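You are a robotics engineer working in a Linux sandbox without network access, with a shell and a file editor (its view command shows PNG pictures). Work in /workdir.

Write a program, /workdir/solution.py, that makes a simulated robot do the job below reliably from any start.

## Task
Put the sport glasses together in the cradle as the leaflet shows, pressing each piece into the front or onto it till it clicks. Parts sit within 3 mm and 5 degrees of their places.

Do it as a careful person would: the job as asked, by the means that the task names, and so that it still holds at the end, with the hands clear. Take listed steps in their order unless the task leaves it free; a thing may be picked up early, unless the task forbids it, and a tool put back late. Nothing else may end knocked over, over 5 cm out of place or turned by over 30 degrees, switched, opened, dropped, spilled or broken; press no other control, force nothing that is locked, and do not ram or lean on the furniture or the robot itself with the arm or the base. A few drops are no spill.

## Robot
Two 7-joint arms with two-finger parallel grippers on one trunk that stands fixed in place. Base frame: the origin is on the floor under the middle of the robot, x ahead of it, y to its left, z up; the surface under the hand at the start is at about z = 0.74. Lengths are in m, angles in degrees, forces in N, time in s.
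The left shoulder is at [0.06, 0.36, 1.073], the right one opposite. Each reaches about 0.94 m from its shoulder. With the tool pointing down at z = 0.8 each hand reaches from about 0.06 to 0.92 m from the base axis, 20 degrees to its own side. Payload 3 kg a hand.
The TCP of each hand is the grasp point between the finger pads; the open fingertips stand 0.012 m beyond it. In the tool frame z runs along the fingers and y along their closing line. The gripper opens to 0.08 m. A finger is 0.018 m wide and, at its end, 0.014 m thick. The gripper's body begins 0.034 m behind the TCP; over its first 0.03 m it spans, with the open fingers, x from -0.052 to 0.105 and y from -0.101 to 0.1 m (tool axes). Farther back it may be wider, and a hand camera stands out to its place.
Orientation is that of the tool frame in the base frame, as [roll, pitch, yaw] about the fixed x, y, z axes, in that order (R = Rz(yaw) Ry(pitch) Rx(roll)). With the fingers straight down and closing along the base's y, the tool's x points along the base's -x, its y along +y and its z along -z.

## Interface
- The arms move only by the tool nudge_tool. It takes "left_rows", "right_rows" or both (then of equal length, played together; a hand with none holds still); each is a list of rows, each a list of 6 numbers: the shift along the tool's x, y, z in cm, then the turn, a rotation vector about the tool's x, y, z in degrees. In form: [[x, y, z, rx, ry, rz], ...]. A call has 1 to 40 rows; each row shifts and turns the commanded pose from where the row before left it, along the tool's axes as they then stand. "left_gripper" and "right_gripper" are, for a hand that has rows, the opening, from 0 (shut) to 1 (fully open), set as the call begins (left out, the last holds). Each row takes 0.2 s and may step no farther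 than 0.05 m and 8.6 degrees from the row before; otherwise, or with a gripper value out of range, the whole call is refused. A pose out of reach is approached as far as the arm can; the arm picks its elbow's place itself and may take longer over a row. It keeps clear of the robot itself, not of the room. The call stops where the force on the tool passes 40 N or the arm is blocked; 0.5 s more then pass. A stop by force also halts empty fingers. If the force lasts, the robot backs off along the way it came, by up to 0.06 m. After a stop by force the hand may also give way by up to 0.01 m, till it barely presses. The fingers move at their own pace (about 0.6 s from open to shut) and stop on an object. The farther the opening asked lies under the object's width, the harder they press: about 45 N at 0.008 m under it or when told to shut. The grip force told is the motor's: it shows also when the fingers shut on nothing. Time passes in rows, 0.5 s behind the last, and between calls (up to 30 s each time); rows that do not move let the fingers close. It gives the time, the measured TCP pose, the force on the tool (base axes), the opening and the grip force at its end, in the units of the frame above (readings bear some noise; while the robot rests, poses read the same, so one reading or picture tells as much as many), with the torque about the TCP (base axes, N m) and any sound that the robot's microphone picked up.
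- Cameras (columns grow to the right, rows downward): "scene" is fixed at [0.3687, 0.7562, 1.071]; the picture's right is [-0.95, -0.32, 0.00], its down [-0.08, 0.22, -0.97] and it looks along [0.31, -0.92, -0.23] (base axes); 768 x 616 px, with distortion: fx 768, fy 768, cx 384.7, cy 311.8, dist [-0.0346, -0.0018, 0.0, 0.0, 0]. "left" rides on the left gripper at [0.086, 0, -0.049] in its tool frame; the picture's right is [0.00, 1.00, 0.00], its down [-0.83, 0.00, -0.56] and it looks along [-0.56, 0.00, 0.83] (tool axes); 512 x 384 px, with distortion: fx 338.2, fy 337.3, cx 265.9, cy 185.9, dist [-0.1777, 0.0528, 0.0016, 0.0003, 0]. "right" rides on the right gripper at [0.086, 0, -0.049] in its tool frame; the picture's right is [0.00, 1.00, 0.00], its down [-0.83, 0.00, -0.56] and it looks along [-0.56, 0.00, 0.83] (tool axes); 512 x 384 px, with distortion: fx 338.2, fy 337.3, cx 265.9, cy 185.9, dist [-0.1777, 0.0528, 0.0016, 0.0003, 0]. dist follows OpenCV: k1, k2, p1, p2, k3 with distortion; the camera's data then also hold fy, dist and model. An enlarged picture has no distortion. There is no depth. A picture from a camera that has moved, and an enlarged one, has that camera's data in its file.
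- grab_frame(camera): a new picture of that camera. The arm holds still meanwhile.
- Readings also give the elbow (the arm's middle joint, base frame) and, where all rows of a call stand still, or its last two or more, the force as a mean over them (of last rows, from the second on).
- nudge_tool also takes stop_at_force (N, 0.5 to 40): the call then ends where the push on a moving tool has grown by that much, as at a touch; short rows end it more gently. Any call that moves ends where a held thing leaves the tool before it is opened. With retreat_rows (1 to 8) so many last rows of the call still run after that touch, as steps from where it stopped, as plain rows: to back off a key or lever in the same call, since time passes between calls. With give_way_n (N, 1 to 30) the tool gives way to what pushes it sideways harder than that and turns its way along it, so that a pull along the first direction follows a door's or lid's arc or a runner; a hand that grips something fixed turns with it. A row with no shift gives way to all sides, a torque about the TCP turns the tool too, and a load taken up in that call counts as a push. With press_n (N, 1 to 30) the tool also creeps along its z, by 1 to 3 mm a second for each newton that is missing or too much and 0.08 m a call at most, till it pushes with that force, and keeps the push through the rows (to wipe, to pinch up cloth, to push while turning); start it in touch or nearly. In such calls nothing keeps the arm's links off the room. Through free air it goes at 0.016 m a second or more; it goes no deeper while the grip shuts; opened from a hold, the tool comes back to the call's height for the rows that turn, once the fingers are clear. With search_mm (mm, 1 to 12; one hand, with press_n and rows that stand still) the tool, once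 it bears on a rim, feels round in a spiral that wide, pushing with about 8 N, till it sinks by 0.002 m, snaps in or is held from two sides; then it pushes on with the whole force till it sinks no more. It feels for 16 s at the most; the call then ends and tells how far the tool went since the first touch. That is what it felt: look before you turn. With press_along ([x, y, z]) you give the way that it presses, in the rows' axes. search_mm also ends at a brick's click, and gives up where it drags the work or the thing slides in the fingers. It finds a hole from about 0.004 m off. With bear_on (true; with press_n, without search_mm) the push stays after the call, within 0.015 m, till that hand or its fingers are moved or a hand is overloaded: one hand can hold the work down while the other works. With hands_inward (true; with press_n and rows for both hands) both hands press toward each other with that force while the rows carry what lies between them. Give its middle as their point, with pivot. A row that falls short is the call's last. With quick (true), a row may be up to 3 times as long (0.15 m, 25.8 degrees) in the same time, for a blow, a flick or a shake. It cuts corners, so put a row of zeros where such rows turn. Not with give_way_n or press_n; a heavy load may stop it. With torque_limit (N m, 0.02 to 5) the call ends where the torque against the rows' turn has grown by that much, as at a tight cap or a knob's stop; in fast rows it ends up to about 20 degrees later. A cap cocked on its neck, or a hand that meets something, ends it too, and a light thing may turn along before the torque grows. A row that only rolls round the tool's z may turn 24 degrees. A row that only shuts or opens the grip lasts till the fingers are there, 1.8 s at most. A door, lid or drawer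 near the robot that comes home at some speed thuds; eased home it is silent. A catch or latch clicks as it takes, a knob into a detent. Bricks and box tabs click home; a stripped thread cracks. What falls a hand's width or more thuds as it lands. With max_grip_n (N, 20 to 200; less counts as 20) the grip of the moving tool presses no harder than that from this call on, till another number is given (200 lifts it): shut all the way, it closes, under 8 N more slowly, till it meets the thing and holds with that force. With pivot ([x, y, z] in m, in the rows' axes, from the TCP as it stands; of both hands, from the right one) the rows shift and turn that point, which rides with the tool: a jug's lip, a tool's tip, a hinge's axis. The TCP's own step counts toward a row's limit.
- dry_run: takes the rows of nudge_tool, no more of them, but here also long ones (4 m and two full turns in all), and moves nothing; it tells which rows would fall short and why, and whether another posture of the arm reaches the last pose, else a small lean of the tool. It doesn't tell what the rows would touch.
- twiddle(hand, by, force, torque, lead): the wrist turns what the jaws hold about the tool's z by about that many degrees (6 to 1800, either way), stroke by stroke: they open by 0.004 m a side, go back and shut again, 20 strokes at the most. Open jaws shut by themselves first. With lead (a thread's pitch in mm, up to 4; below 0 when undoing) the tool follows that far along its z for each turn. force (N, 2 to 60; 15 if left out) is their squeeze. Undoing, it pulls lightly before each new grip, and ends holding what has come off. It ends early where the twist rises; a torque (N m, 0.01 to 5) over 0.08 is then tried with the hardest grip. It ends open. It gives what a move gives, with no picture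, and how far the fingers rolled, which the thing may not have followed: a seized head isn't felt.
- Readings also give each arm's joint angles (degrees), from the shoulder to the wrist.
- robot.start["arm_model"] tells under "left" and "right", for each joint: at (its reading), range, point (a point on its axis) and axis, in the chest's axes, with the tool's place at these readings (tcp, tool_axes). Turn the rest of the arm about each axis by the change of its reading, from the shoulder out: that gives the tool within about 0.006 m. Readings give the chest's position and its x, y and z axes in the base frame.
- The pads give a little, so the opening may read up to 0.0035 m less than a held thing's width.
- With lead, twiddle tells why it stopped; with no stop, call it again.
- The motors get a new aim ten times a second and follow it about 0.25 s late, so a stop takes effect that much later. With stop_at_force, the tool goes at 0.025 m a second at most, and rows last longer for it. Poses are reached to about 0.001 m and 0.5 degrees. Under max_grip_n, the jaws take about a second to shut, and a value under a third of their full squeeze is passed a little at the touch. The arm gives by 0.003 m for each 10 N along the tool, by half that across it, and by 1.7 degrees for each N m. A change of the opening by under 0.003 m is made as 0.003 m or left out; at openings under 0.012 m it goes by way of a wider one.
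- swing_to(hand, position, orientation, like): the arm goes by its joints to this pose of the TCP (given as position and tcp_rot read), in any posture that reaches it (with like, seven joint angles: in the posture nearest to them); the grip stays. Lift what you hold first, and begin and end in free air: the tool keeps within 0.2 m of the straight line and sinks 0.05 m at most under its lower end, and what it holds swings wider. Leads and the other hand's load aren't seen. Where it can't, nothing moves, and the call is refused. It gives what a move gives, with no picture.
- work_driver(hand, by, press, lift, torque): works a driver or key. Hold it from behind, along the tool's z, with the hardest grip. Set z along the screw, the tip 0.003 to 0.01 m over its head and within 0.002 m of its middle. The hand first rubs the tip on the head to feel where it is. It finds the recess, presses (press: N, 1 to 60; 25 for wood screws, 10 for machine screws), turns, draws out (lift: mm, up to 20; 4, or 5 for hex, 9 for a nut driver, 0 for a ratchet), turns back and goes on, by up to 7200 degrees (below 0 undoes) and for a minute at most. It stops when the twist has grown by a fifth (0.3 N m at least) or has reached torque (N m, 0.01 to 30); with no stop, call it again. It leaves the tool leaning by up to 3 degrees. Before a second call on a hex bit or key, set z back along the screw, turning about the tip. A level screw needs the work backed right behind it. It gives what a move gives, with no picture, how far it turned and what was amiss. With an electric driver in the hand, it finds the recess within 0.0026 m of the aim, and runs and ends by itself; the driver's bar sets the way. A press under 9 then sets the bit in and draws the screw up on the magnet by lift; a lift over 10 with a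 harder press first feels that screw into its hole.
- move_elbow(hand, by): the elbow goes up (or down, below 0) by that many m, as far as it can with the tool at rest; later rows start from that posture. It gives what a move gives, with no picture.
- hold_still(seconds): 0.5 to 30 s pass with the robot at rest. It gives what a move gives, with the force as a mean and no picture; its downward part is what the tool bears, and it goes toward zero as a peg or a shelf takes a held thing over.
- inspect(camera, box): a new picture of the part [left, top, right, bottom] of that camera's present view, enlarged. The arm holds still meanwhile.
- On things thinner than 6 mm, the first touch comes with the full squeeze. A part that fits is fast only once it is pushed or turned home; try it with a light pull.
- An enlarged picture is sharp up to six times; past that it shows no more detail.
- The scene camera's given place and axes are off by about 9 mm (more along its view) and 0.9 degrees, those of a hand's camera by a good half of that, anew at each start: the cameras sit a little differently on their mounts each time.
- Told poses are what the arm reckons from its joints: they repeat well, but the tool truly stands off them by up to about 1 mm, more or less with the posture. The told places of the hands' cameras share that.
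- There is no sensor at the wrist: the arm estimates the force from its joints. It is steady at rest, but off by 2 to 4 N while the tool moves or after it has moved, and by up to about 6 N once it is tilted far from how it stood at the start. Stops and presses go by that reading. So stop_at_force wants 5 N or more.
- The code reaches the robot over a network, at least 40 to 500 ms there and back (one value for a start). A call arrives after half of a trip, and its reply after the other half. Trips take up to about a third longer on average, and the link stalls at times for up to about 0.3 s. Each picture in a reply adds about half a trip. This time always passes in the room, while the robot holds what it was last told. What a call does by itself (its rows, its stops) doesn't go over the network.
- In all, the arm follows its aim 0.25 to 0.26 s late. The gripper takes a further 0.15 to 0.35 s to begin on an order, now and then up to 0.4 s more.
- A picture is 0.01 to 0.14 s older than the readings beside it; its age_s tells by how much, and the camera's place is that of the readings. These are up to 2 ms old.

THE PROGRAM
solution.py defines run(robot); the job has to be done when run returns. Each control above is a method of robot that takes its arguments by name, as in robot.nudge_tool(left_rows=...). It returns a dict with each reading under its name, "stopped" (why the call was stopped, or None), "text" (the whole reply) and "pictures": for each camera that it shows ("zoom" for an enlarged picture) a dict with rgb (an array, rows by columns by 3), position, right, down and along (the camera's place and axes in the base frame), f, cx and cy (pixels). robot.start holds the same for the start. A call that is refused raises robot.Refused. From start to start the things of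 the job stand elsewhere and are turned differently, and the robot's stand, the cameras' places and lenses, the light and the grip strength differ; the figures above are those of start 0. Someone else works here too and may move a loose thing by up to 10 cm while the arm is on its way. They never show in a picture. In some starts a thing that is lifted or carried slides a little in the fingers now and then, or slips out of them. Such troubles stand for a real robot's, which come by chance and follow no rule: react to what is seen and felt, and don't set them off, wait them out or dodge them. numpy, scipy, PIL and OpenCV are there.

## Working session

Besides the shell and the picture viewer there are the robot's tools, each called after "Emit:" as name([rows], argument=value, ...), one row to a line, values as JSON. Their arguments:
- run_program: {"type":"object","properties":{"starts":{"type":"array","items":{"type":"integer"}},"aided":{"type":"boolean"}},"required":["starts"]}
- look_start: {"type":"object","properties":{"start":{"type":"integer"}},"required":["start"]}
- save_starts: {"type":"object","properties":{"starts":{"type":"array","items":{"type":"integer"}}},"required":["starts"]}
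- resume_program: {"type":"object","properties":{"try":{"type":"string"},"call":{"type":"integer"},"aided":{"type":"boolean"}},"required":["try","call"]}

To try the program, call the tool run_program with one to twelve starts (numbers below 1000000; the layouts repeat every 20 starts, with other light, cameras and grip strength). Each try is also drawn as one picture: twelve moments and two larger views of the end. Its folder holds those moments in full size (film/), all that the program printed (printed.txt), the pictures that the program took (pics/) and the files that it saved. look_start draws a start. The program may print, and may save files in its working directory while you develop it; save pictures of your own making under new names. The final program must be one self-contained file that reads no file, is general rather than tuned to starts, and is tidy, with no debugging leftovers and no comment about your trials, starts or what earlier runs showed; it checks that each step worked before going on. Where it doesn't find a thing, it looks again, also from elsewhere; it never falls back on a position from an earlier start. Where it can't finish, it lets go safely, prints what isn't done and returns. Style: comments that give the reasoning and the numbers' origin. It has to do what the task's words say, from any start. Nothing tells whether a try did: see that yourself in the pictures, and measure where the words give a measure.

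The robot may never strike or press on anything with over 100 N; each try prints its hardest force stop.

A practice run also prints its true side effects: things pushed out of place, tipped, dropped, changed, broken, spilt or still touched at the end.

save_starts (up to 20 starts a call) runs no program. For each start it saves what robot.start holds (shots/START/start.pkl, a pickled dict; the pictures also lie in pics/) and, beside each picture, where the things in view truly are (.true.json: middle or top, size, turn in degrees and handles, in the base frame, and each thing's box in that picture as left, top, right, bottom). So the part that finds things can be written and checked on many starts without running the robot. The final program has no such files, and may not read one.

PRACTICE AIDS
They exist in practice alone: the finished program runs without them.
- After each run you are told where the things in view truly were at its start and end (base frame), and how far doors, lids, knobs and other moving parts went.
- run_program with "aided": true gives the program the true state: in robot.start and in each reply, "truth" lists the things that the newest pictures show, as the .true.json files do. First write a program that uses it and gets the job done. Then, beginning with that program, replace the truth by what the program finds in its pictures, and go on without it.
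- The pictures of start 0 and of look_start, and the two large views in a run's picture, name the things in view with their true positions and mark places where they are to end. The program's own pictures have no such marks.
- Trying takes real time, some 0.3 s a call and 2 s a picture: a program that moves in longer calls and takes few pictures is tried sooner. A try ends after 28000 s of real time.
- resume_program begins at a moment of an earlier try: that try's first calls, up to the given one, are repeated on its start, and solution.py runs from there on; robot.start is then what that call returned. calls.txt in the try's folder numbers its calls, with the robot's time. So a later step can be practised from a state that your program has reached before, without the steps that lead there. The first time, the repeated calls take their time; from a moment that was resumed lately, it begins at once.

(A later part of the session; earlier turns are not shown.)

```bash
cd /workdir; cat dev/bench.py dev/plan.py
```

```text
# ---------------------------------------------------------------- getting about

HOVER = 45.0        # the height over a grip or a place from which the hand looks and comes down
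LEVEL = np.array([(turn(z=yaw) @ face)[:3, :3] for yaw in range(0, 360, 4)
                  for face in (turn(), turn(x=90), turn(x=180), turn(x=-90), turn(y=90), turn(y=-90))])
ASKEW = Rotation.from_quat(np.random.default_rng(0).normal(size=(8000, 4))).as_matrix()


def levelled(T):
    """The nearest attitude with one axis upright."""
    axis = T[:3, np.argmax(np.abs(T[2, :3]))]
    hinge = np.cross(axis * np.sign(axis[2]), (0, 0, 1))
    return turn(*unit(hinge) * np.degrees(np.arcsin(np.linalg.norm(hinge)))) @ pose_of((0, 0, 0), T)


class Bench:
    """What is known of the workplace, and the moves and looks in it. One arm works at a time."""

    def __init__(self, robot):
        readings = dict(robot.start)
        self.arms = [Arm(robot, side, readings) for side in ("left", "right")]
        self.cradle, self.pieces = the_kit()
        self.leaflet = shift(0, 165, TABLE)     # its foot; till it is measured, right behind the board
        self.held, self.hold = None, None       # the piece in the hand, and its pose in the tool's frame
        self.overview = []

    def set_up(self):
        left, right = self.arms
        right.move(self.parking(right))
        left.rebase(locate_kit(left))
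        calibrate(left)
        right.rebase(inv(right.kit) @ left.kit)
        self.use(right)
        calibrate(right)
        self.survey(0)
        foot = Outline([rectangle(-200, 170, 0, 100, 0)], warmth, 0.03, only=lambda p: p[:, 1] < 1)
        view = self.arm.picture()
        found = [fit([view], [foot], shift(0, v, TABLE), (0, 30, 0, 0, 0, 8), 35) for v in (190, 230)]
        leaflet, share, _ = max(found, key=lambda f: f[1])
        if share > 0.5:
            self.leaflet = leaflet

    @staticmethod
    def parking(arm):
        return pose_of((-400 * arm.sign, -250, 450), attitude())

    def known(self, but=None):
        return [piece for piece in (self.cradle, *self.pieces)
                if piece.lies is not None and piece is not but and piece is not self.held]

    def room(self, but=None):
        """All that a hand has to keep clear of, but for the other hand."""
        leaflet = self.leaflet @ turn(x=-30) @ box(-260, 240, -5, 40, 0, 310)
        return np.array([*GROUND, *FIXTURES, leaflet, *(b for p in self.known(but) for b in p.pose() @ p.bulk)])

    def load(self):
        return self.hold @ self.held.bulk if self.held else ()

    def route(self, arm, goal, opening):
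        """The lowest free way to a pose: up, across and down."""
        other = self.arms[arm is self.arms[0]]
        room = [*self.room(), *other.boxes(self.parking(other), 80)]
        load = self.load()

        def air(A, B):
            return clearance([b for T in [A] + arm.line(A, B, 10, 4) for b in arm.boxes(T, opening, load)], room)[0]

        ways = [[raised(T, max(height - T[2, 3], 0)) for T in (arm.aim, goal)] for height in (0, 70, 110, 170, 230, 300)]
        # Those that pass near the wrist's flip come last.
        for up, over in sorted(ways, key=lambda way: -min(19, *(arm.wrist(T)[2] for T in arm.line(*way)))):
            if air(over, goal) >= 0 and air(up, over) > 8 and arm.reaches(up, over, goal, alone=arm is not self.arm):
                return up, over, goal
        return None

    def park(self):
        """Take the hand away. High up there, a wound-up arm has room to swing back."""
        arm, parking = self.arm, self.parking(self.arm)
        way = self.route(arm, parking, arm.width())
        if way:
            arm.move(*way)
        else:
            arm.play(arm.line(arm.aim, raised(arm.aim, 380 - arm.aim[2, 3])))
        if (arm.wound_up(45) or not way) and not arm.swing(parking):
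            farther = shift(y=200) @ parking
            if way and arm.reaches(farther):
                arm.move(farther)
                arm.swing(farther)
                arm.move(parking)
        if gap(arm.aim, parking)[0] > 30:
            raise Trouble("the %s arm can't make room" % arm.side)

    def use(self, arm):
        if arm is not self.arm:
            self.park()
            self.arm = arm

    def unwind(self):
        if self.arm.wound_up():
            self.park()

    def go(self, arm, goal, opening=None):
        self.use(arm)
        width = arm.width() if opening is None else opening
        way = self.route(arm, goal, width)
        if way is None:
            self.park()
            way = self.route(arm, goal, width)
        if way is None:
            raise Trouble("the %s arm finds no way" % arm.side)
        if opening is not None and abs(opening - arm.width()) > 3:
            arm.move(way[0])
            arm.play([arm.aim] * 3, opening)
        arm.move(*way)

    def recover(self, trouble):
        """After any trouble: note whether the hand is empty, and get it clear."""
        print("Trying again:", trouble)
        arm, piece = self.arm, self.held
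        arm.play([arm.aim] * 3)
        if piece and arm.width() < 0.8:
            x, y, _ = apply(arm.pose() @ self.hold, piece.middle)
            on_cradle = clearance([box(x - 1, x + 1, y - 1, y + 1, 0, 2)], self.cradle.lies @ self.cradle.bulk)[0] < 0
            piece.fell, self.held = np.array([x, y, 10 + SLAB * on_cradle]), None
        if clearance(arm.boxes(raised(arm.aim, -10), arm.width(), self.load()), self.room())[0] < 8:
            arm.play(arm.line(arm.aim, raised(arm.aim, 35), 10))
        self.unwind()

    # -- looking

    def without_others(self, view, piece):
        """A view with other things of the piece's colour ruled out, and for a loose piece the floor and the leaflet."""
        view = copy.copy(view)
        ground = view.on_level(np.indices(view.hidden.shape[::-1]).T, TABLE)
        behind = apply(inv(self.leaflet), ground)
        off_table = (ground[..., 0] < -295) | (ground[..., 1] < -225) | (behind[..., 1] > -3) & (behind[..., 0] < 205)
        view.hidden = view.hidden | (off_table & (not piece.fast))
        for other in self.known(piece):
            alike = other.colour is piece.colour and other.sure
            if alike or other.fast and other.mate is piece and other.let_go < 0:
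                for solid in other.solids:
                    view.hide(apply(other.pose(), solid), (1 + 2 * alike) * view.scale(other.pose()[:3, 3]).clip(1, 10))
        for solid in self.held.solids if self.held else ():
            view.hide(apply(view.tool @ self.hold, solid), 8)
        return view

    def survey(self, turn_no):
        """Take pictures of all the table, from another place at each turn."""
        aside, yaw = ((40, 0), (-120, 0), (200, 0), (0, 25), (80, -25))[turn_no]
        arm = self.arms[aside > 0] if abs(aside) > 100 and not self.held else self.arm
        self.overview = []
        for aim, row in ((-70, -115), (60, 105)):
            self.go(arm, arm.viewpoint((aside, aim, 0), 500, yaw, 10), None if self.held else 80)
            self.overview += [arm.picture(rectangle(u - 130, u + 130, row - 120, row + 120, 0))
                              for u in (-180, 50, 280) if abs(u - aside) < 350]

    def sightings(self, piece):
        """Places where the overview shows about as much of the piece's colour as it has, the likeliest first."""
        found = []
        for view in self.overview:
            scale = view.scale(view.on_level(np.array(view.hidden.shape[::-1]) / 2, 0))
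            for patch in blobs(self.without_others(view, piece), piece.colour, 3.2 * scale):
                place = view.on_level(patch.mean(0), 2)
                area = cv2.contourArea(cv2.convexHull(patch)) / view.scale(place) ** 2
                odd = abs(np.log((area + 1) / np.prod(np.sort(piece.size)[1:])))
                if odd < 1.3 and place[0] < 480 and place[1] < 260:
                    found.append((odd, place))
        places = []
        for _, place in sorted(found, key=lambda f: f[0]):
            if all(np.linalg.norm(place - other) > 20 for other in places):
                places.append(place)
        return places[:4]

    def look(self, piece, place, earlier=(), axis=None):
        """An enlarged picture of a place with nothing in the way, from another side than the earlier
        ones, and along an axis if one is given."""
        self.unwind()
        radius = np.linalg.norm(piece.size) / 2
        room = self.room(piece)
        options = []
        arms = [self.arm] if self.held else self.arms
        distances = [d for d in (160, 230, 320) if d > 2.6 * radius]
        for arm, yaw, tilt, distance in itertools.product(arms, range(0, 360, 30), (-18, 0, 20), distances):
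            T = arm.viewpoint(place, distance, yaw, tilt)
            camera = T @ arm.mount
            cost = arm.strain(T) + distance / 60 + abs(tilt + 10) / 40 + 1.5 * (arm is not self.arm)
            if cost < np.inf and clearance(arm.boxes(T, arm.width(), self.load()), room)[0] > 8:
                ray = camera @ box(-1, 1, -1, 1, 30, distance - 6)
                cost += 8 * np.mean(clearance([ray], room, AROUND * radius * 0.7, 1) < 0)
                cost += sum(12 * max(camera[:3, 2] @ view.pose[:3, 2] - 0.6, 0) for view in earlier)
                cost += 0 if axis is None else 25 * max(0.65 - abs(camera[:3, 2] @ axis), 0)
                options.append((cost, arm, T))
        for _, arm, T in sorted(options, key=lambda option: option[0])[:20]:
            if self.route(arm, T, arm.width()):
                self.go(arm, T)
                return arm.picture(place + block(-1, 1, -1, 1, -0.3, 0.3) * (radius + 4))
        raise Trouble("the %s can't be looked at" % piece.name)

    def measure(self, piece, place):
        """Find out whether and how a piece lies at a place."""
        views, patches, axis = [], [], None
        for _ in range(5):
            view = self.without_others(self.look(piece, place, views, axis), piece)
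            scale, pixel = view.scale(place), tuple(view.project(place))
            near = [patch for patch in blobs(view, piece.colour, 2 * scale)
                    if cv2.pointPolygonTest(cv2.convexHull(patch), pixel, True) > -8 * scale]
            if not near:
                return False
            views.append(view)
            patches.append(max(near, key=cv2.contourArea))
            if len(views) < 3:
                continue
            found = []
            for attitudes, count, tilt, doubt in ((LEVEL, 8, piece.wobble, 0), (ASKEW, 12, 10, 0.08)):
                for guess in guesses(views[-3:], patches[-3:], piece.corners, attitudes, count):
                    T, share, _ = fit(views[-3:], piece.outlines, guess, (2, 2, 2, tilt, tilt, 10), 3)
                    found.append((share - doubt, T))        # two more freedoms fit a little better anyway
            share, T = max(found, key=lambda f: f[0])
            if share < 0.35:
                return False
            place, axis = apply(T, piece.middle), T[:3, 2] if piece.hole else None
            if piece.hole:
                T = hole_down(piece, T, views)
            if share > 0.6 and T is not None:
                piece.lies, piece.sure = T, True
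                return True
        return False

    def find(self, piece):
        """Look for a piece where it was last and where it may have fallen, then all over the table."""
        if piece.lies is not None:
            last = apply(piece.lies, piece.middle)
            if piece.in_slot() and self.check(piece, self.look(piece, last)):
                return
            if any(self.measure(piece, place) for place in (last, piece.fell) if place is not None):
                return
            self.overview = []
        for turn_no in range(-1, 5):
            try:
                if turn_no >= 0:
                    self.survey(turn_no)
                if any(self.measure(piece, place) for place in self.sightings(piece)):
                    return
            except Trouble as trouble:
                self.recover(trouble)
        raise Lost("the %s was not found" % piece.name)

    def find_cradle(self, *contents):
        """The cradle is loose: find it anew, and what lies in it."""
        for turn_no in range(5):
            self.survey(turn_no)
            self.cradle.lies = spot_cradle(self.arm.picture(), GREY_ON_WOOD)[0]
            view = self.look(self.cradle, self.cradle.lies[:3, 3])
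            if self.check(self.cradle, view):
                for piece in contents:
                    piece.lies = piece.home()
                if all(self.check(piece, view) for piece in contents):
                    return
        raise Lost("the %s was not found" % ("front" if self.cradle.sure else "cradle"))

    def check(self, piece, view=None):
        """Measure anew, from where the hand is, a piece that should lie about where it was."""
        if view is None:
            view = self.arm.picture(apply(piece.lies, piece.corners), 14)
        view = self.without_others(view, piece)
        # A piece in a slot can lean but not turn.
        spread = (3, 3, 0, piece.wobble, piece.wobble, 0) if piece.in_slot() else (3, 3, 0, 0, 0, 4)
        found = []
        for aside, reach in ((AROUND[0], 2), (AROUND[0], 9), *((5 * way, 4) for way in AROUND)):
            found.append(fit([view], piece.outlines, shift(*aside) @ piece.lies, spread, reach))
            if found[-1][1] > 0.85:
                break
        T, share, _ = max(found, key=lambda f: f[1])
        piece.sure = share > 0.45
        if piece.sure:
            piece.lies = T
        return piece.sure


def hole_down(piece, T, views):
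    """Of the two poses with the same outline, the one with the hole at the foot, or None if the views
    don't tell. A hole's walls may be lit or dark, but they differ by over a third of the face's
    brightness; a plain face differs by under a sixth, once its even shading is taken off."""
    grid = np.array([(x, y, 1) for x, y in itertools.product(np.linspace(-0.5, 0.5, 21), repeat=2)])
    upside_down = 0.0
    for view in views:
        facing = unit(view.pose[:3, 3] - T[:3, 3]) @ T[:3, 2]
        face = fit([view], piece.outlines, T, (1, 1, 0, 0, 0, 0), 2)[0]
        pixels = view.project(apply(face, grid * (*np.add(piece.hole, 1.4), np.sign(facing) * piece.size[2] / 2)))
        if abs(facing) > 0.4 and view.shows(pixels).all():
            grey = sample(cv2.GaussianBlur(view.rgb.mean(-1), (0, 0), 0.15 * view.scale(T[:3, 3])), pixels)
            rest = grey - grid @ np.linalg.lstsq(grid, grey, rcond=None)[0]
            upside_down += facing * (min(np.ptp(np.percentile(rest, (3, 97))) / np.percentile(grey, 90), 0.5) - 0.25)
    if abs(upside_down) < (0.08 if len(views) < 5 else 0.01):
        return None
    return T @ turn(x=180) if upside_down > 0 else T


# ---------------------------------------------------------------- choosing a grip

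Plan = namedtuple("Plan", "arm grip width opening goal")
Grip = namedtuple("Grip", "pose width opening offsets costs")
OFFSETS = np.array([(x, 0, z) for x in np.arange(-16, 16.1, 0.5) for z in np.arange(-17, 0, 0.5)])


def resting(piece, spot, axes):
    """The pose of a piece with its middle over a spot and its lowest point on the board."""
    T = pose_of((0, 0, 0), axes)
    return shift(*spot - apply(T, piece.middle)[:2], -apply(T, piece.corners)[:, 2].min()) @ T


class Planner:
    """Finds the next grip on a piece. If no single grip takes it to its seat, it is stood on its foot
    on the board; failing that, it is laid there so that the next grip can do one or the other."""

    def __init__(self, bench, piece):
        self.bench, self.piece, self.room = bench, piece, bench.room(piece)
        self.out_of_reach, self.prospects = [], {}
        self.hinge = np.eye(3)[np.argmax(piece.size[:2])]
        # The hand can't lean by a full right angle. But a pad falls over only from 32 degrees on,
        # so it may be let go 13 degrees short.
        self.tips = [(0, turn()), (0.5, turn(*13 * self.hinge)), (0.5, turn(*-13 * self.hinge))]
        # Two spots on the empty front of the board, near its middle and far from loose pieces.
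        others = [other.pose()[:2, 3] for other in bench.known(piece)]
        spots = [np.array([u, v]) for u in range(-200, 201, 40) for v in (-155, -120)]
        spots.sort(key=lambda spot: 0.15 * abs(spot[0]) + 0.2 * spot[1]
                   - min(110, *(np.linalg.norm(spot - other) for other in others)))
        spots = spots[0], next(spot for spot in spots if np.linalg.norm(spot - spots[0]) > 70)
        self.places = [(0.3 * k, spot, turn(z=yaw)) for k, spot in enumerate(spots) for yaw in range(0, 360, 45)]

    def grips(self, lies, pose, fetching):
        """The free grips that are square to a pose, which the piece takes on as the jaws shut. Each has a
        tool pose in the piece's frame, and the offsets from it at which the pads still bite, with a
        cost that grows as they cover less of the faces."""
        piece, square = self.piece, pose is lies
        before, after = (np.array([*self.room, *T @ piece.bulk]) for T in (lies, pose))
        for axis, faces, dislike in (hold for hold in piece.holds if fetching or hold[2] < 2):
            width = 2 * abs(faces[axis, axis])
            points = np.insert(list(itertools.product(np.linspace(-1, 1, 9), repeat=2)), axis, 0, 1) @ faces[:3, :3]
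            for closing, angle in itertools.product((np.eye(3)[axis], -np.eye(3)[axis]), range(0, 360, 5)):
                ahead = np.roll(closing, 1)
                G = shift(*faces[:3, 3]) @ turn(*closing * angle)
                G[:3, :3] = G[:3, :3] @ np.column_stack([np.cross(closing, ahead), closing, ahead])
                T = pose @ G
                if slant(T) > SLANT:
                    continue
                x, _, z = np.moveaxis(points @ G[:3, :3] - OFFSETS[:, None], -1, 0)
                bite = np.minimum(FINGER - np.abs(x), FINGER - np.abs(z - TIP + FINGER)).clip(0)
                good = ((bite.max(1) > min(1.9, 0.6 * piece.size.min())) & (square | (abs(OFFSETS[:, 0]) < 6))
                        & self.free(T, [*fingers(width + 3), *HAND], after, OFFSETS))
                offsets, costs = OFFSETS[good], dislike - 2 * np.log(np.sqrt(bite[good]).mean(1))
                costs += 0 if square else (offsets[:, 0] / 3) ** 2
                for air in (6, 2.5) if square else (6, 14, 22):
                    if not len(offsets):
                        break
                    opening = min(width + 2 * air, 80)
                    free = self.free(T, fingers(opening), before, offsets)
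                    if free.any():
                        yield Grip(G, width, opening, offsets[free], costs[free] + (air < 6))
                    offsets, costs = offsets[~free], costs[~free]

    @staticmethod
    def free(T, boxes, room, offsets):
        return clearance(T @ np.array(boxes), room, offsets @ T[:3, :3].T, 1) > 0.25

    def reaches(self, arm, start, end):
        """Ask the robot, and remember which end it refused."""
        if any(arm is who and within(T, pose, 30, 4) for who, T in self.out_of_reach for pose in (start, end)):
            return False
        taking, idle = (raised(start, HOVER), start, raised(start, 100)), arm is not self.bench.arm
        if arm.reaches(*taking, raised(end, HOVER), end, alone=idle):
            return True
        self.out_of_reach.append((arm, end if arm.reaches(*taking, alone=idle) else start))
        return False

    def transfer(self, lies, goals, pose=None, fetching=False):
        """The best way to take the piece in one grip to one of some goals, each with a cost."""
        pose = lies if pose is None else pose
        options = []
        for grip in self.grips(lies, pose, fetching):
            likely = grip.pose @ shift(*grip.offsets[np.argmin(grip.costs)])
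            start = pose @ likely
            again = 2 * sum(within(start, T, 25, 20) for T in self.piece.failed)
            for arm in self.bench.arms:
                effort = arm.strain(start) + again + 0.3 * (arm is not self.bench.arm)
                for cost, goal in goals if effort < np.inf else ():
                    end = goal @ likely
                    if slant(end) <= SLANT and abs(end[2, 1]) < 0.2:
                        options.append((cost + effort + arm.strain(end), arm, grip, goal))
        # An option is queued by the least it can cost; the true cost is worked out when it heads the queue.
        queue = [(cost + grip.costs.min(), k, None) for k, (cost, _, grip, _) in enumerate(options) if cost < np.inf]
        heapq.heapify(queue)
        while queue:
            _, k, offset = heapq.heappop(queue)
            cost, arm, grip, goal = options[k]
            if offset is None:
                end = raised(goal @ grip.pose, 0.3)
                hand = [*inv(end) @ np.array(arm.boxes(end, grip.width + 6)), *fingers(grip.width)]
                costs = np.where(self.free(end, hand, self.room, grip.offsets), grip.costs, np.inf)
                offset = grip.offsets[np.argmin(costs)]
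                start = pose @ grip.pose @ shift(*offset)
                if costs.min() < np.inf and clearance([b for h in range(0, 121, 20) for b in arm.boxes(
                        raised(start, h), grip.opening)], self.room)[0] > 0:
                    heapq.heappush(queue, (cost + costs.min() + (fetching and self.outlook(goal)), k, offset))
                continue
            start, end = (T @ grip.pose @ shift(*offset) for T in (pose, goal))
            if self.reaches(arm, start, end):
                return Plan(arm, inv(lies) @ start, grip.width if pose is lies else None, grip.opening,
                            goal @ inv(pose) @ lies)
        return None

    def to_seat(self, lies):
        seat = raised(self.piece.home(), self.piece.let_go - 0.3)
        return self.transfer(lies, [(0, seat @ turn(z=yaw)) for yaw in ((0, 180) if self.piece.hole else (0,))])

    def to_foot(self, lies):
        if self.piece.hole and self.piece.size[2] < 15 and on_board(self.piece, lies) and abs(lies[2, 2]) < 0.5:
            return self.transfer(lies, [(cost + extra, resting(self.piece, spot, yaw @ tip))
                                        for cost, spot, yaw in self.places for extra, tip in self.tips])
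        return None

    def outlook(self, goal):
        """The cost of laying the piece where the next grip gets it no further."""
        lies = resting(self.piece, apply(goal, self.piece.middle)[:2], levelled(goal))
        key = tuple(np.round(lies[:3, 2:].ravel(), 1))
        if key not in self.prospects:
            self.prospects[key] = 0 if self.to_foot(lies) or self.to_seat(lies) else 8
        return self.prospects[key]

    def to_board(self, lies):
        piece, level = self.piece, levelled(lies)
        goals = [(cost + 3, resting(piece, spot, yaw @ level)) for cost, spot, yaw in self.places]
        if piece.size[2] > piece.size.min() and level[2, 2] < 0.5:
            goals += [(cost + extra, resting(piece, spot, yaw @ turn(*way * self.hinge) @ tip))
                      for (cost, spot, yaw), way in itertools.product(self.places, (90, -90))
                      for extra, tip in self.tips[:3 if level[2, 2] < -0.5 else 1]]
        # If no grip is square to the piece, another will do: the jaws turn it as they shut.
        squared = (pose_of(apply(lies, piece.middle), turn(z=yaw) @ level) @ shift(*-piece.middle)
                   for yaw in sorted(range(-56, 57, 8), key=abs))
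        plans = (self.transfer(lies, goals, pose, True) for pose in (lies, *squared))
        plan = next(filter(None, plans), None)
        if plan is None:
            piece.sure = False
            raise Trouble("no grip on the %s is free" % piece.name)
        return plan


def on_board(piece, T):
    return gap(levelled(T), T)[1] < 6 and abs(apply(T, piece.corners)[:, 2].min()) < 2.5


def plan_step(bench, piece, to_seat=True):
    """The next grip on a piece, and whether it takes it to its seat."""
    lowest = apply(piece.lies, piece.corners)[:, 2].min()
    if on_board(piece, piece.lies) and (piece.hole or lowest < 0):
        piece.lies = resting(piece, apply(piece.lies, piece.middle)[:2], levelled(piece.lies))
    elif lowest < TABLE:
        piece.lies = raised(piece.lies, TABLE - lowest)
    planner = Planner(bench, piece)
    plan = planner.to_seat(piece.lies) if to_seat else None
    return (plan, True) if plan else (planner.to_foot(piece.lies) or planner.to_board(piece.lies), False)
```

```bash
cd /workdir; cat dev/job.py; cat dev/dbg.py; cat dev/smoke.py; cat dev/sub.py
```

```text
# ---------------------------------------------------------------- the job

# Where to try a piece round its seat: a honeycomb of 1.1 mm, for the chamfers catch from 0.8 mm off.
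SPOTS = 1.1 * np.vstack([AROUND, 1.73 * apply(turn(z=30), AROUND[1:]), 2 * AROUND[1:]])


class Job(Bench):

    def pick(self, piece, plan):
        """Look at the piece from right over the grip, take it and lift it."""
        arm, planned = plan.arm, piece.lies @ plan.grip
        piece.failed.append(planned)
        self.go(arm, raised(planned, HOVER), plan.opening)
        if not self.check(piece):
            raise Trouble("the %s is not where it was" % piece.name)
        T = piece.lies @ plan.grip
        if not within(planned, T, 2.5, 4):
            piece.failed.pop()
            return False
        # Come down along the pads. Fingertips that are to skim the ground feel for it.
        up = unit((0, 0, 1) - T[:3, 1] * T[2, 1])
        skims = clearance(T @ np.array(fingers(plan.opening)), GROUND)[0]
        beyond = 5.0 * (skims < 1.5)
        aim = arm.creep(T, [shift(*up * height) @ T for height in (24, 12, 4)])
        short = arm.touch(shift(*up * -beyond) @ aim) - beyond
        piece.sure = False
        if short > 3:
            raise Trouble("the fingers met something over the %s" % piece.name)
        if beyond:
            T = raised(T, short + skims)
            arm.move(raised(arm.aim, 0.4))
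        arm.jaws(0, max_grip_n=piece.squeeze)
        x, _, z = (inv(arm.pose()) @ T)[:3, 3]
        # The pads give by up to 3.5 mm, as stated.
        if arm.width() < 0.8 or plan.width and not -3.6 < arm.width() - plan.width < 1.5:
            arm.jaws(plan.opening)
            raise Trouble("the jaws missed the %s" % piece.name)
        hold = shift(x, 0, z) @ inv(plan.grip)
        self.overview = []
        # A piece that jams in its stand would take the board along, from 16 N on.
        if arm.touch(raised(arm.aim, 20), 10, 2) > 2:
            arm.jaws(plan.opening)
            raise Trouble("the %s is stuck" % piece.name)
        self.held, self.hold = piece, hold
        arm.move(raised(arm.aim, HOVER - 20), step=15)
        self.check_grip()
        piece.failed.pop()
        return True

    def check_grip(self):
        if self.arm.width() < 0.8:
            raise Trouble("the %s slipped out" % self.held.name)

    def check_hold(self, hover):
        """See how the piece's foot sits in the jaws, against the plain board before the cradle. One picture
        can't tell a shift along the line of sight, so the likeliest cause counts unless it fits badly: a temple
        swings about the pads, a lens slides along them, anything else slides down."""
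        arm, piece = self.arm, self.held
        foot = apply(hover @ self.hold, piece.foot)
        behind = foot - self.sight(hover) * foot[2]
        self.go(arm, shift(y=-70 - behind[1]) @ hover)
        self.check_grip()
        T, high = arm.pose() @ self.hold, piece.foot[2] + (10 if piece.wobble else 40)
        view = arm.picture(apply(T, piece.corners[piece.corners[:, 2] < high]), 18)
        outline = Outline(piece.solids, piece.colour.feature, piece.colour.least, only=lambda p: p[:, 2] < high)
        closing = view.tool[:3, 1]
        across = unit(np.cross(closing, T[:3, 2]))
        pads = pose_of(apply(view.tool, (0, 0, 6)), np.column_stack([across, closing, np.cross(across, closing)]))
        likely = {"temple": (0, 0.3, 0, 1, 4, 0.3), "lens": (4, 0.5, 0.3, 1, 0.5, 2)}.get(piece.name, (0.3, 0.5, 1, 1, 0.3, 0.5))
        found = []
        for (doubt, spread), reach in itertools.product(((0, likely), (0.2, (4, 0.5, 4, 1, 8, 2))), (2, 5, 12, 20)):
            seen, share, _ = fit([view], [outline], T, spread, reach, pads)
            found.append((share - doubt - 0.01 * gap(T, seen)[0], seen))
        share, seen = max(found, key=lambda f: f[0])
        if share > 0.3:
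            self.hold = inv(view.tool) @ seen

    def sight(self, T):
        """The way from the held piece's foot to the camera, for each mm of height; upright if it is nearly level."""
        way = unit((T @ self.arm.mount)[:3, 3] - apply(T @ self.hold, self.held.foot))
        return way / way[2] if way[2] > 0.4 else np.array([0, 0, 1.0])

    def release(self, piece):
        arm = self.arm
        piece.lies, self.held = arm.pose() @ self.hold, None
        arm.jaws(arm.width() + 6.5)
        arm.move(raised(arm.aim, 25), step=9)
        arm.move(raised(arm.aim, HOVER - 25))

    def put_down(self, piece, goal):
        T = goal @ inv(self.hold)
        self.go(self.arm, raised(T, HOVER))
        self.arm.touch(raised(self.arm.creep(T, [raised(T, 32), raised(T, 21)]), -10))
        self.release(piece)
        piece.lies = goal

    def lower(self, piece, T):
        """Bring the held piece's foot down to a touch. Gives the height at which the tool stays over a pose."""
        stops = [raised(T, piece.travel + height) for height in (14, 8, 5, 2.5)]
        height = self.arm.touch(raised(self.arm.creep(T, stops, apply(self.hold, piece.foot)), -5), 8) - 5
        self.check_grip()
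        return height

    def push(self, T):
        """Press straight down toward a pose, and tell whether it clicked. Push fits take up to 25 N, as
        stated; the arm gives by 1 mm for 2 N. A tool that gets well beyond the pose has missed the seat."""
        arm, clicks, floor = self.arm, self.arm.clicks, T[2, 3] - 4.5
        for force in (16, 27, 33):
            if arm.clicks > clicks or arm.pose()[2, 3] < floor:
                break
            arm.play([raised(arm.aim, arm.pose()[2, 3] - arm.aim[2, 3])])      # the force counts from a slack arm
            arm.touch(raised(arm.aim, floor - force / 2 - arm.aim[2, 3]), force)
        return arm.clicks > clicks

    def feel_in(self, piece, T):
        """Lower the held piece till it enters its seat, and push it home. A tall piece would swing in
        the jaws or tip the glasses if it were rubbed about, so it is lifted and tried at spots all round."""
        arm, clicks, spots = self.arm, self.arm.clicks, list(SPOTS)
        tall = apply(piece.home(), piece.corners)[:, 2].max() > 100
        for _ in range(len(spots) + 2):
            height = self.lower(piece, shift(*spots[0]) @ T)
            if height > piece.travel + 2:
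                # The foot is lower than it seemed, so it is farther along the line of sight.
                T = shift(*self.sight(T) * (height - piece.travel)) @ T
            elif tall and height > piece.travel - 3:
                spots.append(spots.pop(0))
            else:
                if height > piece.travel - 3:
                    self.rub_in(arm.pose()[2, 3] - 2.2, 4.5, 3.5)
                return arm.clicks > clicks or self.push(T)
            arm.move(raised(arm.aim, 5))
        return False

    def rub_in(self, depth, spring, widest):
        """Rub the piece on the rim in widening circles till the tool drops under a depth. Aiming too low makes
        the arm a spring, of 2 N for each mm. Each circle ends at the middle, so the loose cradle isn't dragged off."""
        arm, middle, clicks = self.arm, self.arm.aim, self.arm.clicks
        for count, radius in enumerate(np.arange(1.0, widest, 0.35)):
            if arm.pose()[2, 3] < depth or arm.clicks > clicks:
                break
            pressed = raised(middle, arm.pose()[2, 3] - middle[2, 3] - spring)
            circle = [shift(*radius * turn(z=angle + 140 * count)[:3, 0]) @ pressed for angle in range(0, 440, 36)]
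            if arm.play([pressed, *circle, pressed])["stopped"]:
                break

    def sight_post(self, piece, hover):
        """Measure the seat on the end of a fitted temple, from two places beside each other. If it
        doesn't stand out from there, measure the front from elsewhere and go by that."""
        stub, views = piece.post.solids[-1], []
        for aside in (-45, 45):
            self.arm.move(raised(hover, 15) @ shift(y=aside))
            views.append(self.without_others(self.arm.picture(apply(piece.post.pose(), stub), 10), piece.post))
        outline = Outline(piece.post.solids[-2:], RED.feature, RED.least, only=lambda p: p[:, 2] > 105)
        T, share, _ = fit(views, [outline], piece.post.pose(), (4, 4, 2, 0, 0, 0), 6, slack=0)
        if share > 0.5:
            return T @ inv(piece.post.pose()) @ piece.home()
        self.find_cradle(piece.mate)
        self.go(self.arm, hover)
        return piece.home()

    def lay_in(self, piece, T):
        """Lower the front or a lens as far as it or the fingers can go, and let go."""
        if self.lower(piece, T) > max(piece.let_go, 0) + 3:
            raise Trouble("the %s did not go in" % piece.name)
        self.release(piece)
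        piece.lies = piece.home()

    def hover_shut(self, options):
        """Go with shut fingers over the best of some poses, each with a cost, and give that pose."""
        ranked = [(cost + arm.strain(T) + 5 * (arm is not self.arm), arm, T) for cost, T in options for arm in self.arms]
        for cost, arm, T in sorted(ranked, key=lambda option: option[0])[:40]:
            if cost < np.inf and self.route(arm, raised(T, HOVER), 0):
                self.go(arm, raised(T, HOVER), 0)
                return T
        raise Trouble("the lens is out of reach")

    def press_lens(self, piece, seen_in_seat):
        """Press on the middle of a lens with the shut fingers."""
        poses = [pose_of(apply(piece.home(), (0, 0, 1)), attitude(yaw, tilt)) @ shift(-FINGER if tilt else 0, 0, -TIP)
                 for yaw in range(0, 360, 30) for tilt in (0, -15)]
        hand, room = np.array([*fingers(0), *HAND]), self.room(piece)
        T = self.hover_shut([(slant(T) / 15, T) for T in poses if clearance(raised(T, 3) @ hand, room)[0] > 0])
        piece.sure = False
        # A loose lens is 2.1 mm too high in its seat. From 3 mm on it lies on the rim, and must not be forced.
        height = self.arm.touch(raised(self.arm.creep(T, [raised(T, 16)]), -5)) - 5
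        if height < 2.75 or seen_in_seat:
            self.push(T)
        self.arm.move(raised(T, HOVER), step=15)

    def sight_lens(self, piece):
        """Measure how a lens lies about its seat. It mirrors, so go by its outline alone."""
        views = []
        for _ in range(3):
            views.append(self.without_others(self.look(piece, piece.home()[:3, 3], views), piece))
        near = [shift(*4 * way) @ raised(piece.home(), 3) @ turn(z=yaw) for way in AROUND for yaw in (-12, 0, 12)]
        T, share, _ = max((fit(views, piece.outlines, T, (3, 3, 3, 15, 15, 8), 5) for T in near), key=lambda f: f[1])
        if share < 0.5:
            raise Trouble("the lens is not at its seat")
        piece.lies = T

    def slide_lens(self, piece):
        """Slide a lens that lies askew over its seat. The flat fingertips bear on its highest part,
        which lifts the other end if that has sunk into the opening."""
        def flat():
            return pose_of((*piece.lies[:2, 3], piece.home()[2, 3]), levelled(piece.lies))

        edge, lies, room, options = apply(piece.lies, piece.corners), flat(), self.room(piece), []
        for x, y, yaw in itertools.product(range(-21, 22, 3), range(-15, 16, 3), range(0, 360, 45)):
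            on = pose_of((x, y, 4 + TIP), attitude(yaw))
            under = (np.abs(apply(inv(lies @ on), edge)[:, :2]) < (FINGER - 1, 12)).all(1)
            if under.any() and all(clearance(T @ on @ np.array(fingers(0)), room)[0] > -0.5 for T in (lies, piece.home())):
                options.append((0.05 * math.hypot(x, y) - 4 * edge[under, 2].max(), lies @ on))
        T = self.hover_shut(options)
        arm = self.arm
        if not (self.check(piece.mate) and self.check(piece)):
            raise Trouble("the lens is not where it was")
        arm.touch(raised(arm.creep(T, [raised(T, 14)]), -6))
        arm.play([raised(arm.aim, -3)] * 3)
        height, pressed = arm.pose()[2, 3], raised(arm.aim, arm.pose()[2, 3] - arm.aim[2, 3] - 3)
        # The front has 1 mm of play in the cradle, and is dragged along by that much.
        goal = shift(*unit((piece.home() - flat())[:3, 3])) @ piece.home() @ inv(flat()) @ pressed
        arm.play([pressed] + arm.line(pressed, goal, 0.5, 1))
        self.rub_in(height - 0.6, 3, 2)
        arm.move(raised(arm.aim, HOVER), step=15)

    def seat_lens(self, piece):
        """Press a loose lens in; while it doesn't click, see how it lies, set it right and press again."""
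        clicks, seen_in_seat = sum(arm.clicks for arm in self.arms), False
        for _ in range(5):
            self.press_lens(piece, seen_in_seat)
            if sum(arm.clicks for arm in self.arms) > clicks:
                piece.fast = piece.sure = True
                return
            self.sight_lens(piece)
            seen_in_seat = within(piece.lies, raised(piece.home(), 2), 1.5, 3)
            if not seen_in_seat:
                self.slide_lens(piece)
        raise Trouble("the lens did not click")

    def insert(self, piece, plan):
        arm = self.arm
        twin = turn(z=180 * (gap(piece.home(), plan.goal)[1] > 90))

        def tool_for(seat):
            return seat @ twin @ inv(self.hold)

        self.check_hold(raised(tool_for(piece.home()), HOVER))
        end = raised(tool_for(piece.home()), max(piece.let_go, 0) + 1.5)
        if clearance(arm.boxes(end, arm.width()), self.room())[0] < -1.5:
            raise Trouble("the %s has slid too far in the jaws" % piece.name)
        self.go(arm, raised(tool_for(piece.home()), HOVER))
        self.check_grip()
        if not piece.post and not self.check(piece.mate):
            raise Trouble("the %s is not where it was" % piece.mate.name)
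        T = tool_for(self.sight_post(piece, arm.aim) if piece.post else piece.home())
        if piece.mate is self.cradle:
            self.lay_in(piece, T)
            if not self.check(piece, self.look(piece, piece.lies[:3, 3])) or gap(piece.lies, piece.home())[0] > 3:
                raise Trouble("the front does not lie in the cradle")
        elif piece.let_go > 0:
            self.lay_in(piece, T)
            self.seat_lens(piece)
        elif self.feel_in(piece, T):
            piece.fast = piece.sure = True
            self.release(piece)
        else:
            raise Trouble("the %s did not click" % piece.name)

    def handle(self, piece, to_seat=True):
        """Take a piece to its seat, grip by grip, or just to the front of the board. After a miss a
        piece is put back and gripped anew, unless it can't stand by itself."""
        front, regrip = self.pieces[0], False
        in_cradle = [front] * (piece is not front)
        for _ in range(14):
            try:
                if not self.cradle.sure or in_cradle and not front.sure:
                    self.find_cradle(*in_cradle)
                if not self.held:
                    if not piece.sure:
                        self.find(piece)
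                    self.unwind()
                    if piece.let_go > 0 and within(piece.lies, piece.home(), 15, 45):
                        return self.seat_lens(piece)
                    (plan, seats), regrip = plan_step(self, piece, to_seat), False
                    if not self.pick(piece, plan):
                        continue
                if regrip:
                    self.put_down(piece, piece.lies)
                elif seats:
                    return self.insert(piece, plan)
                else:
                    self.put_down(piece, plan.goal)
                    if not to_seat:
                        return self.find(piece)
            except Trouble as trouble:
                regrip = piece.mate.sure and not piece.wobble
                self.recover(trouble)
                if piece.fast:
                    return
        raise Lost("the %s could not be fitted" % piece.name)

    def assemble(self):
        self.set_up()
        # All loose pieces are found first, for each is in the way of the others.
        for piece in self.pieces:
            if not piece.sure:
                self.find(piece)
        ear_grips = [piece for piece in self.pieces if piece.post]
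        for piece in self.pieces:
            # Fitted temples keep the hand, which is 210 mm wide, from what lies near them.
            for ear_grip in ear_grips if piece is ear_grips[0].post else ():
                if any(np.linalg.norm((ear_grip.lies - other.home())[:2, 3]) < 140 for other in ear_grips):
                    self.handle(ear_grip, to_seat=False)
            self.handle(piece)
        front = self.pieces[0]
        self.find_cradle(front)
        if not within(front.lies, front.home(), 3, 5):
            print("Not done: the glasses do not sit square in the cradle.")

    def leave(self):
        """Put down what is still in the hand, and take the hand away."""
        try:
            if self.held:
                self.put_down(self.held, self.held.lies)
            self.park()
        except (Trouble, self.arm.robot.Refused) as trouble:
            print("The hand is not parked:", trouble)


def run(robot):
    job = Job(robot)
    try:
        job.assemble()
    except (Trouble, Lost, robot.Refused) as reason:
        print("Giving up: %s. Not fitted: %s." % (reason, ", ".join(p.name for p in job.pieces[1:] if not p.fast)))
    job.leave()


# ======================= development only
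import pickle, sys, time, base64, zlib
_LOG=open('log.txt','w'); _N=[0]; _CALL=[0]; _T0=time.time(); _TRUTH=[None]
np.set_printoptions(precision=2,suppress=True,linewidth=200)
def log(*a):
    print(*a,file=_LOG,flush=True)
def six(T): return np.r_[T[:3,3],rotvec(T)].round(2)
def tool6(T): return np.r_[T[:3,3],angles_of(T)].round(2)
class Spy:
    def __init__(s,r): s._r=r; s.start=r.start; s.Refused=r.Refused; _TRUTH[0]=r.start.get('truth')
    def __getattr__(s,n):
        f=getattr(s._r,n)
        def g(**k):
            _CALL[0]+=1
            r=f(**k)
            if n=='dry_run' and any('fall short' in a for a in r): log('   dry #%d'%_CALL[0],str({a:b for a,b in r.items() if a not in('text','truth','pictures')})[:400])
            if 'search_mm' in k: log('   SEARCH',r['text'][-700:].replace('\n',' | ') if not r.get('truth') else str({a:b for a,b in r.items() if not a.startswith(('left_','right_','chest','text','truth','pict'))}))
            if n=='swing_to': log('   SWING #%d'%_CALL[0],r[k['hand']+'_joint angles'],r['stopped'])
            if r.get('truth'): _TRUTH[0]=r['truth']
            return r
        return g
_pic=Arm.picture
def _picture(self,*a,**k):
    v=_pic(self,*a,**k); n='p%04d'%_CALL[0]; v.name=n
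    cv2.imwrite(n+'.png',v.rgb[:,:,::-1].clip(0,255).astype(np.uint8))
    pickle.dump(dict(tool=v.tool,mount=self.mount,kit=self.kit,f=v.focus,c=v.centre,dist=v.dist,hidden=np.packbits(v.hidden),side=self.side,white=self.white,width=self.width(),truth=_TRUTH[0]),open(n+'.pkl','wb'))
    log('   pic',n,self.side,sys._getframe(1).f_code.co_name)
    return v
Arm.picture=_picture
_play=Arm.play
def _play2(self,poses,opening=None,**k):
    r=_play(self,poses,opening,**k)
    extra={a:str(b)[:110] for a,b in r.items() if not a.startswith(('left','right','chest','stopped in','stops so')) and a not in('text','pictures','truth','time_s') and b is not None}
    log('   #%d t=%.0f'%(_CALL[0],r['time_s']),self.side[0],sys._getframe(1).f_code.co_name,len(poses),'to',tool6(poses[-1]),'err',(self.pose()[:3,3]-poses[-1][:3,3]).round(1),'F',self.force().round(1),'w %.1f'%self.width(),r[self.side+'_finger_force'],k or '',str(extra)[:260] if extra else '')
    print(_CALL[0],self.sign,*r[self.side+'_joint angles'],*np.round(self.wrist(self.pose())[1:]),round(self.twist(self.pose())),*tool6(self.pose()).round(),file=_JL,flush=True)
    return r
_JL=open('joints.txt','w')
Arm.play=_play2
_reaches=Arm.reaches
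def _reaches2(self,*g,**k):
    r=_reaches(self,*g,**k)
    if not r: log('   NOREACH',self.side[0],[list(tool6(T).round().astype(int)[:5].tolist()) for T in g[1::3]],'twist',[round(self.twist(T)) for T in g[1::3]])
    return r
Arm.reaches=_reaches2
_fit=fit
def fit(views,outlines,T,*a,**k):
    r=_fit(views,outlines,T,*a,**k)
    f=sys._getframe(1)
    while f.f_code.co_name[0]=='<': f=f.f_back
    if f.f_code.co_name not in('measure','hole_down'): log('   fit',f.f_code.co_name,[getattr(v,'name','') for v in views],six(T),'by',np.r_[r[0][:3,3]-T[:3,3],rotvec(r[0]@inv(T))].round(2),'share %.2f'%r[1])
    _FITS.append(([getattr(v,'name','') for v in views],f.f_code.co_name,getattr(f.f_locals.get('piece'),'no',None),r[0],r[1]))
    return r
_FITS=[]; _JOB=[None]
def tru(piece):
    J=_JOB[0]; c=apply(J.arm.pose()@J.hold if J.held is piece else piece.pose(),piece.middle) if piece.lies is not None else np.zeros(3)
    C=[(apply(inv(J.arm.kit),np.array(t['centre'])*1000),t) for t in _TRUTH[0] or [] if piece.name in t['name']]
    if not C: return ''
    p,t=min(C,key=lambda x:np.linalg.norm(x[0]-c))
    return 'TRUE-est %s tilt %s yaw %.0f'%((p-c).round(1),t['tilt'],t['yaw']-heading(J.arm.kit[:3,0]))
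def _wrap(cls,name):
    f=getattr(cls,name)
    def g(self,*a,**k):
        piece=a[0] if a and isinstance(a[0],Piece) else self.held
        log('>',name,piece.name if piece else '','#%d'%_CALL[0])
        if name in('feel_in','lay_in'): log('SEAT',tool6(a[1]))
        try: r=f(self,*a,**k)
        except Exception as e: log('<!',name,repr(e)[:200]); raise
        log('<',name,six(r) if isinstance(r,np.ndarray) else r,six(piece.lies) if piece and piece.lies is not None else '',tru(piece) if piece and name in('measure','check','check_hold','sight_lens') else '')
        pickle.dump(_FITS,open('fits.pkl','wb'))
        return r
    setattr(cls,name,g)
for _n in 'measure check check_hold pick put_down feel_in rub_in lay_in press_lens sight_lens slide_lens push park insert recover survey handle sight_post'.split(): _wrap(Job,_n)
_plan=plan_step
def plan_step(J,p,*a):
    st=dict(arms=[{k:v for k,v in a.__dict__.items() if k not in('robot','readings')} for a in J.arms],arm=J.arms.index(J.arm),leaflet=J.leaflet,
        pieces=[{k:getattr(q,k) for k in('lies','sure','fast','failed')} for q in (J.cradle,*J.pieces)],no=p.no)
    pickle.dump(st,open('state%04d.pkl'%_CALL[0],'wb')); c=_CALL[0]; t=time.time()
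    pl,fin=_plan(J,p,*a)
    log('PLAN #%d'%c,p.name,pl.arm.side[0],tool6(p.lies@pl.grip).round(),'->',tool6(pl.goal@pl.grip).round(),'G',pl.grip[:3,3].round(1),'w %s %.1f'%(pl.width,pl.opening),fin,'dry %d %.1fs'%(_CALL[0]-c,time.time()-t))
    return pl,fin
_init=Job.__init__
def _init2(self,robot):
    _init(self,robot); _JOB[0]=self
    for i,p in enumerate(self.pieces): p.no=i
    self.cradle.no=-1
Job.__init__=_init2
_run=run
def run(robot):
    robot=Spy(robot)
    if robot.start['time_s']>1:
        path=open('/workdir/dev/resume.txt').read().strip(); st=pickle.load(open(path,'rb')); _CALL[0]=int(path[-8:-4])
        robot.start=dict(robot.start,pictures={a['side']:a['lens'] for a in st['arms']})
        J=Job(robot)
        for a,d in zip(J.arms,st['arms']): a.__dict__.update(d)
        for a,d in zip((J.cradle,*J.pieces),st['pieces']): a.__dict__.update(d)
        J.arm=J.arms[st['arm']]; J.leaflet=st['leaflet']
        if 'resumed' in globals(): return resumed(J,st['no'])
        for p in J.pieces[st['no']:]: J.handle(p)
        return J.park()
    try: _run(robot)
    except Exception: import traceback; print(traceback.format_exc()[-500:])
    finally: print('calls',_CALL[0],'real %.0f'%(time.time()-_T0),''.join(p.name[0] if p.fast else '-' for p in _JOB[0].pieces[1:]))
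# runs solution.py's control flow against a kinematic mock with stubbed perception
import sys,os,pickle,numpy as np
sys.path.insert(0,'/workdir/dev'); import simplan
os.makedirs('/tmp/smoke',exist_ok=True); os.chdir('/tmp/smoke')
G={}; exec(compile(open('/workdir/solution.py').read(),'solution.py','exec'),G); globals().update({k:v for k,v in G.items() if k[0]!='_'})
S=int(sys.argv[1]); REF=simplan.make(S); K=simplan.kitpose(S); rng=np.random.default_rng(S)
class Mock:
    Refused=KeyError
    def __init__(s):
        s.start=pickle.load(open(f'/workdir/shots/{S}/start.pkl','rb')); s.r={k:v for k,v in s.start.items() if k not in('pictures','arm_model')}
    def dry_run(s,**k): return {}
    def grab_frame(s,camera): return dict(s.r,pictures={camera:s.start['pictures'][camera]})
    def inspect(s,camera,box): return dict(s.r,pictures={'zoom':s.start['pictures'][camera]})
    def nudge_tool(s,**k):
        import json; json.dumps(k)
        for a in('left','right'):
            if a+'_rows' in k:
                T=pose_of(np.array(s.r[a+'_position'])*1000,Rotation.from_euler('xyz',s.r[a+'_tcp_rot'],degrees=True).as_matrix())
                for r in k[a+'_rows'][:-6 if k.get('stop_at_force',10)!=10 and len(k[a+'_rows'])>9 else None]:
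                    assert np.linalg.norm(r[:3])<5 and np.linalg.norm(r[3:])<8.6,r
                    T=T@small(np.r_[np.array(r[:3])*10,r[3:]])
                s.r[a+'_position']=T[:3,3]/1000; s.r[a+'_tcp_rot']=Rotation.from_matrix(T[:3,:3]).as_euler('xyz',degrees=True)
                if a+'_gripper' in k:
                    f=sys._getframe()
                    while f and f.f_code.co_name!='pick': f=f.f_back
                    s.r[a+'_width']=k[a+'_gripper']*.08 or ((f.f_locals['plan'].width or 10)/1000 if f else 0)
        return dict(s.r,stopped='x' if k.get('stop_at_force',10)!=10 else None,heard='snap' if k.get('stop_at_force',0)>11 and rng.random()<float(os.environ.get("P",.9)) else None)
G['_fit' if '_fit' in G else 'fit']=lambda v,o,T,*a,**k:(T,1.0 if rng.random()<.97 else 0,k.get('mount'))
G['locate_kit']=lambda arm:inv(arm.kit)@K; G['calibrate']=lambda arm:None
def find(J,p):
    if p.lies is None: p.lies=REF.pieces[J.pieces.index(p)].lies
    J.sightings(p); J.look(p,p.lies[:3,3]); p.sure=True
    if abs(p.lies[1,3]+140)<25 and abs(p.lies[0,3])<220: p.lies=resting(p,apply(p.lies,p.middle)[:2],levelled(p.lies))
Job.find=find
G['run'](Mock())
def sub(f,a,b):
    f='/workdir/dev/'+f; s=open(f).read(); assert s.count(a)==1,(f,s.count(a),a); open(f,'w').write(s.replace(a,b))
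def between(f,a,b,new):
    f='/workdir/dev/'+f; s=open(f).read(); i=s.index(a); j=s.index(b,i+1) if b else len(s); open(f,'w').write(s[:i]+new+s[j:])
```

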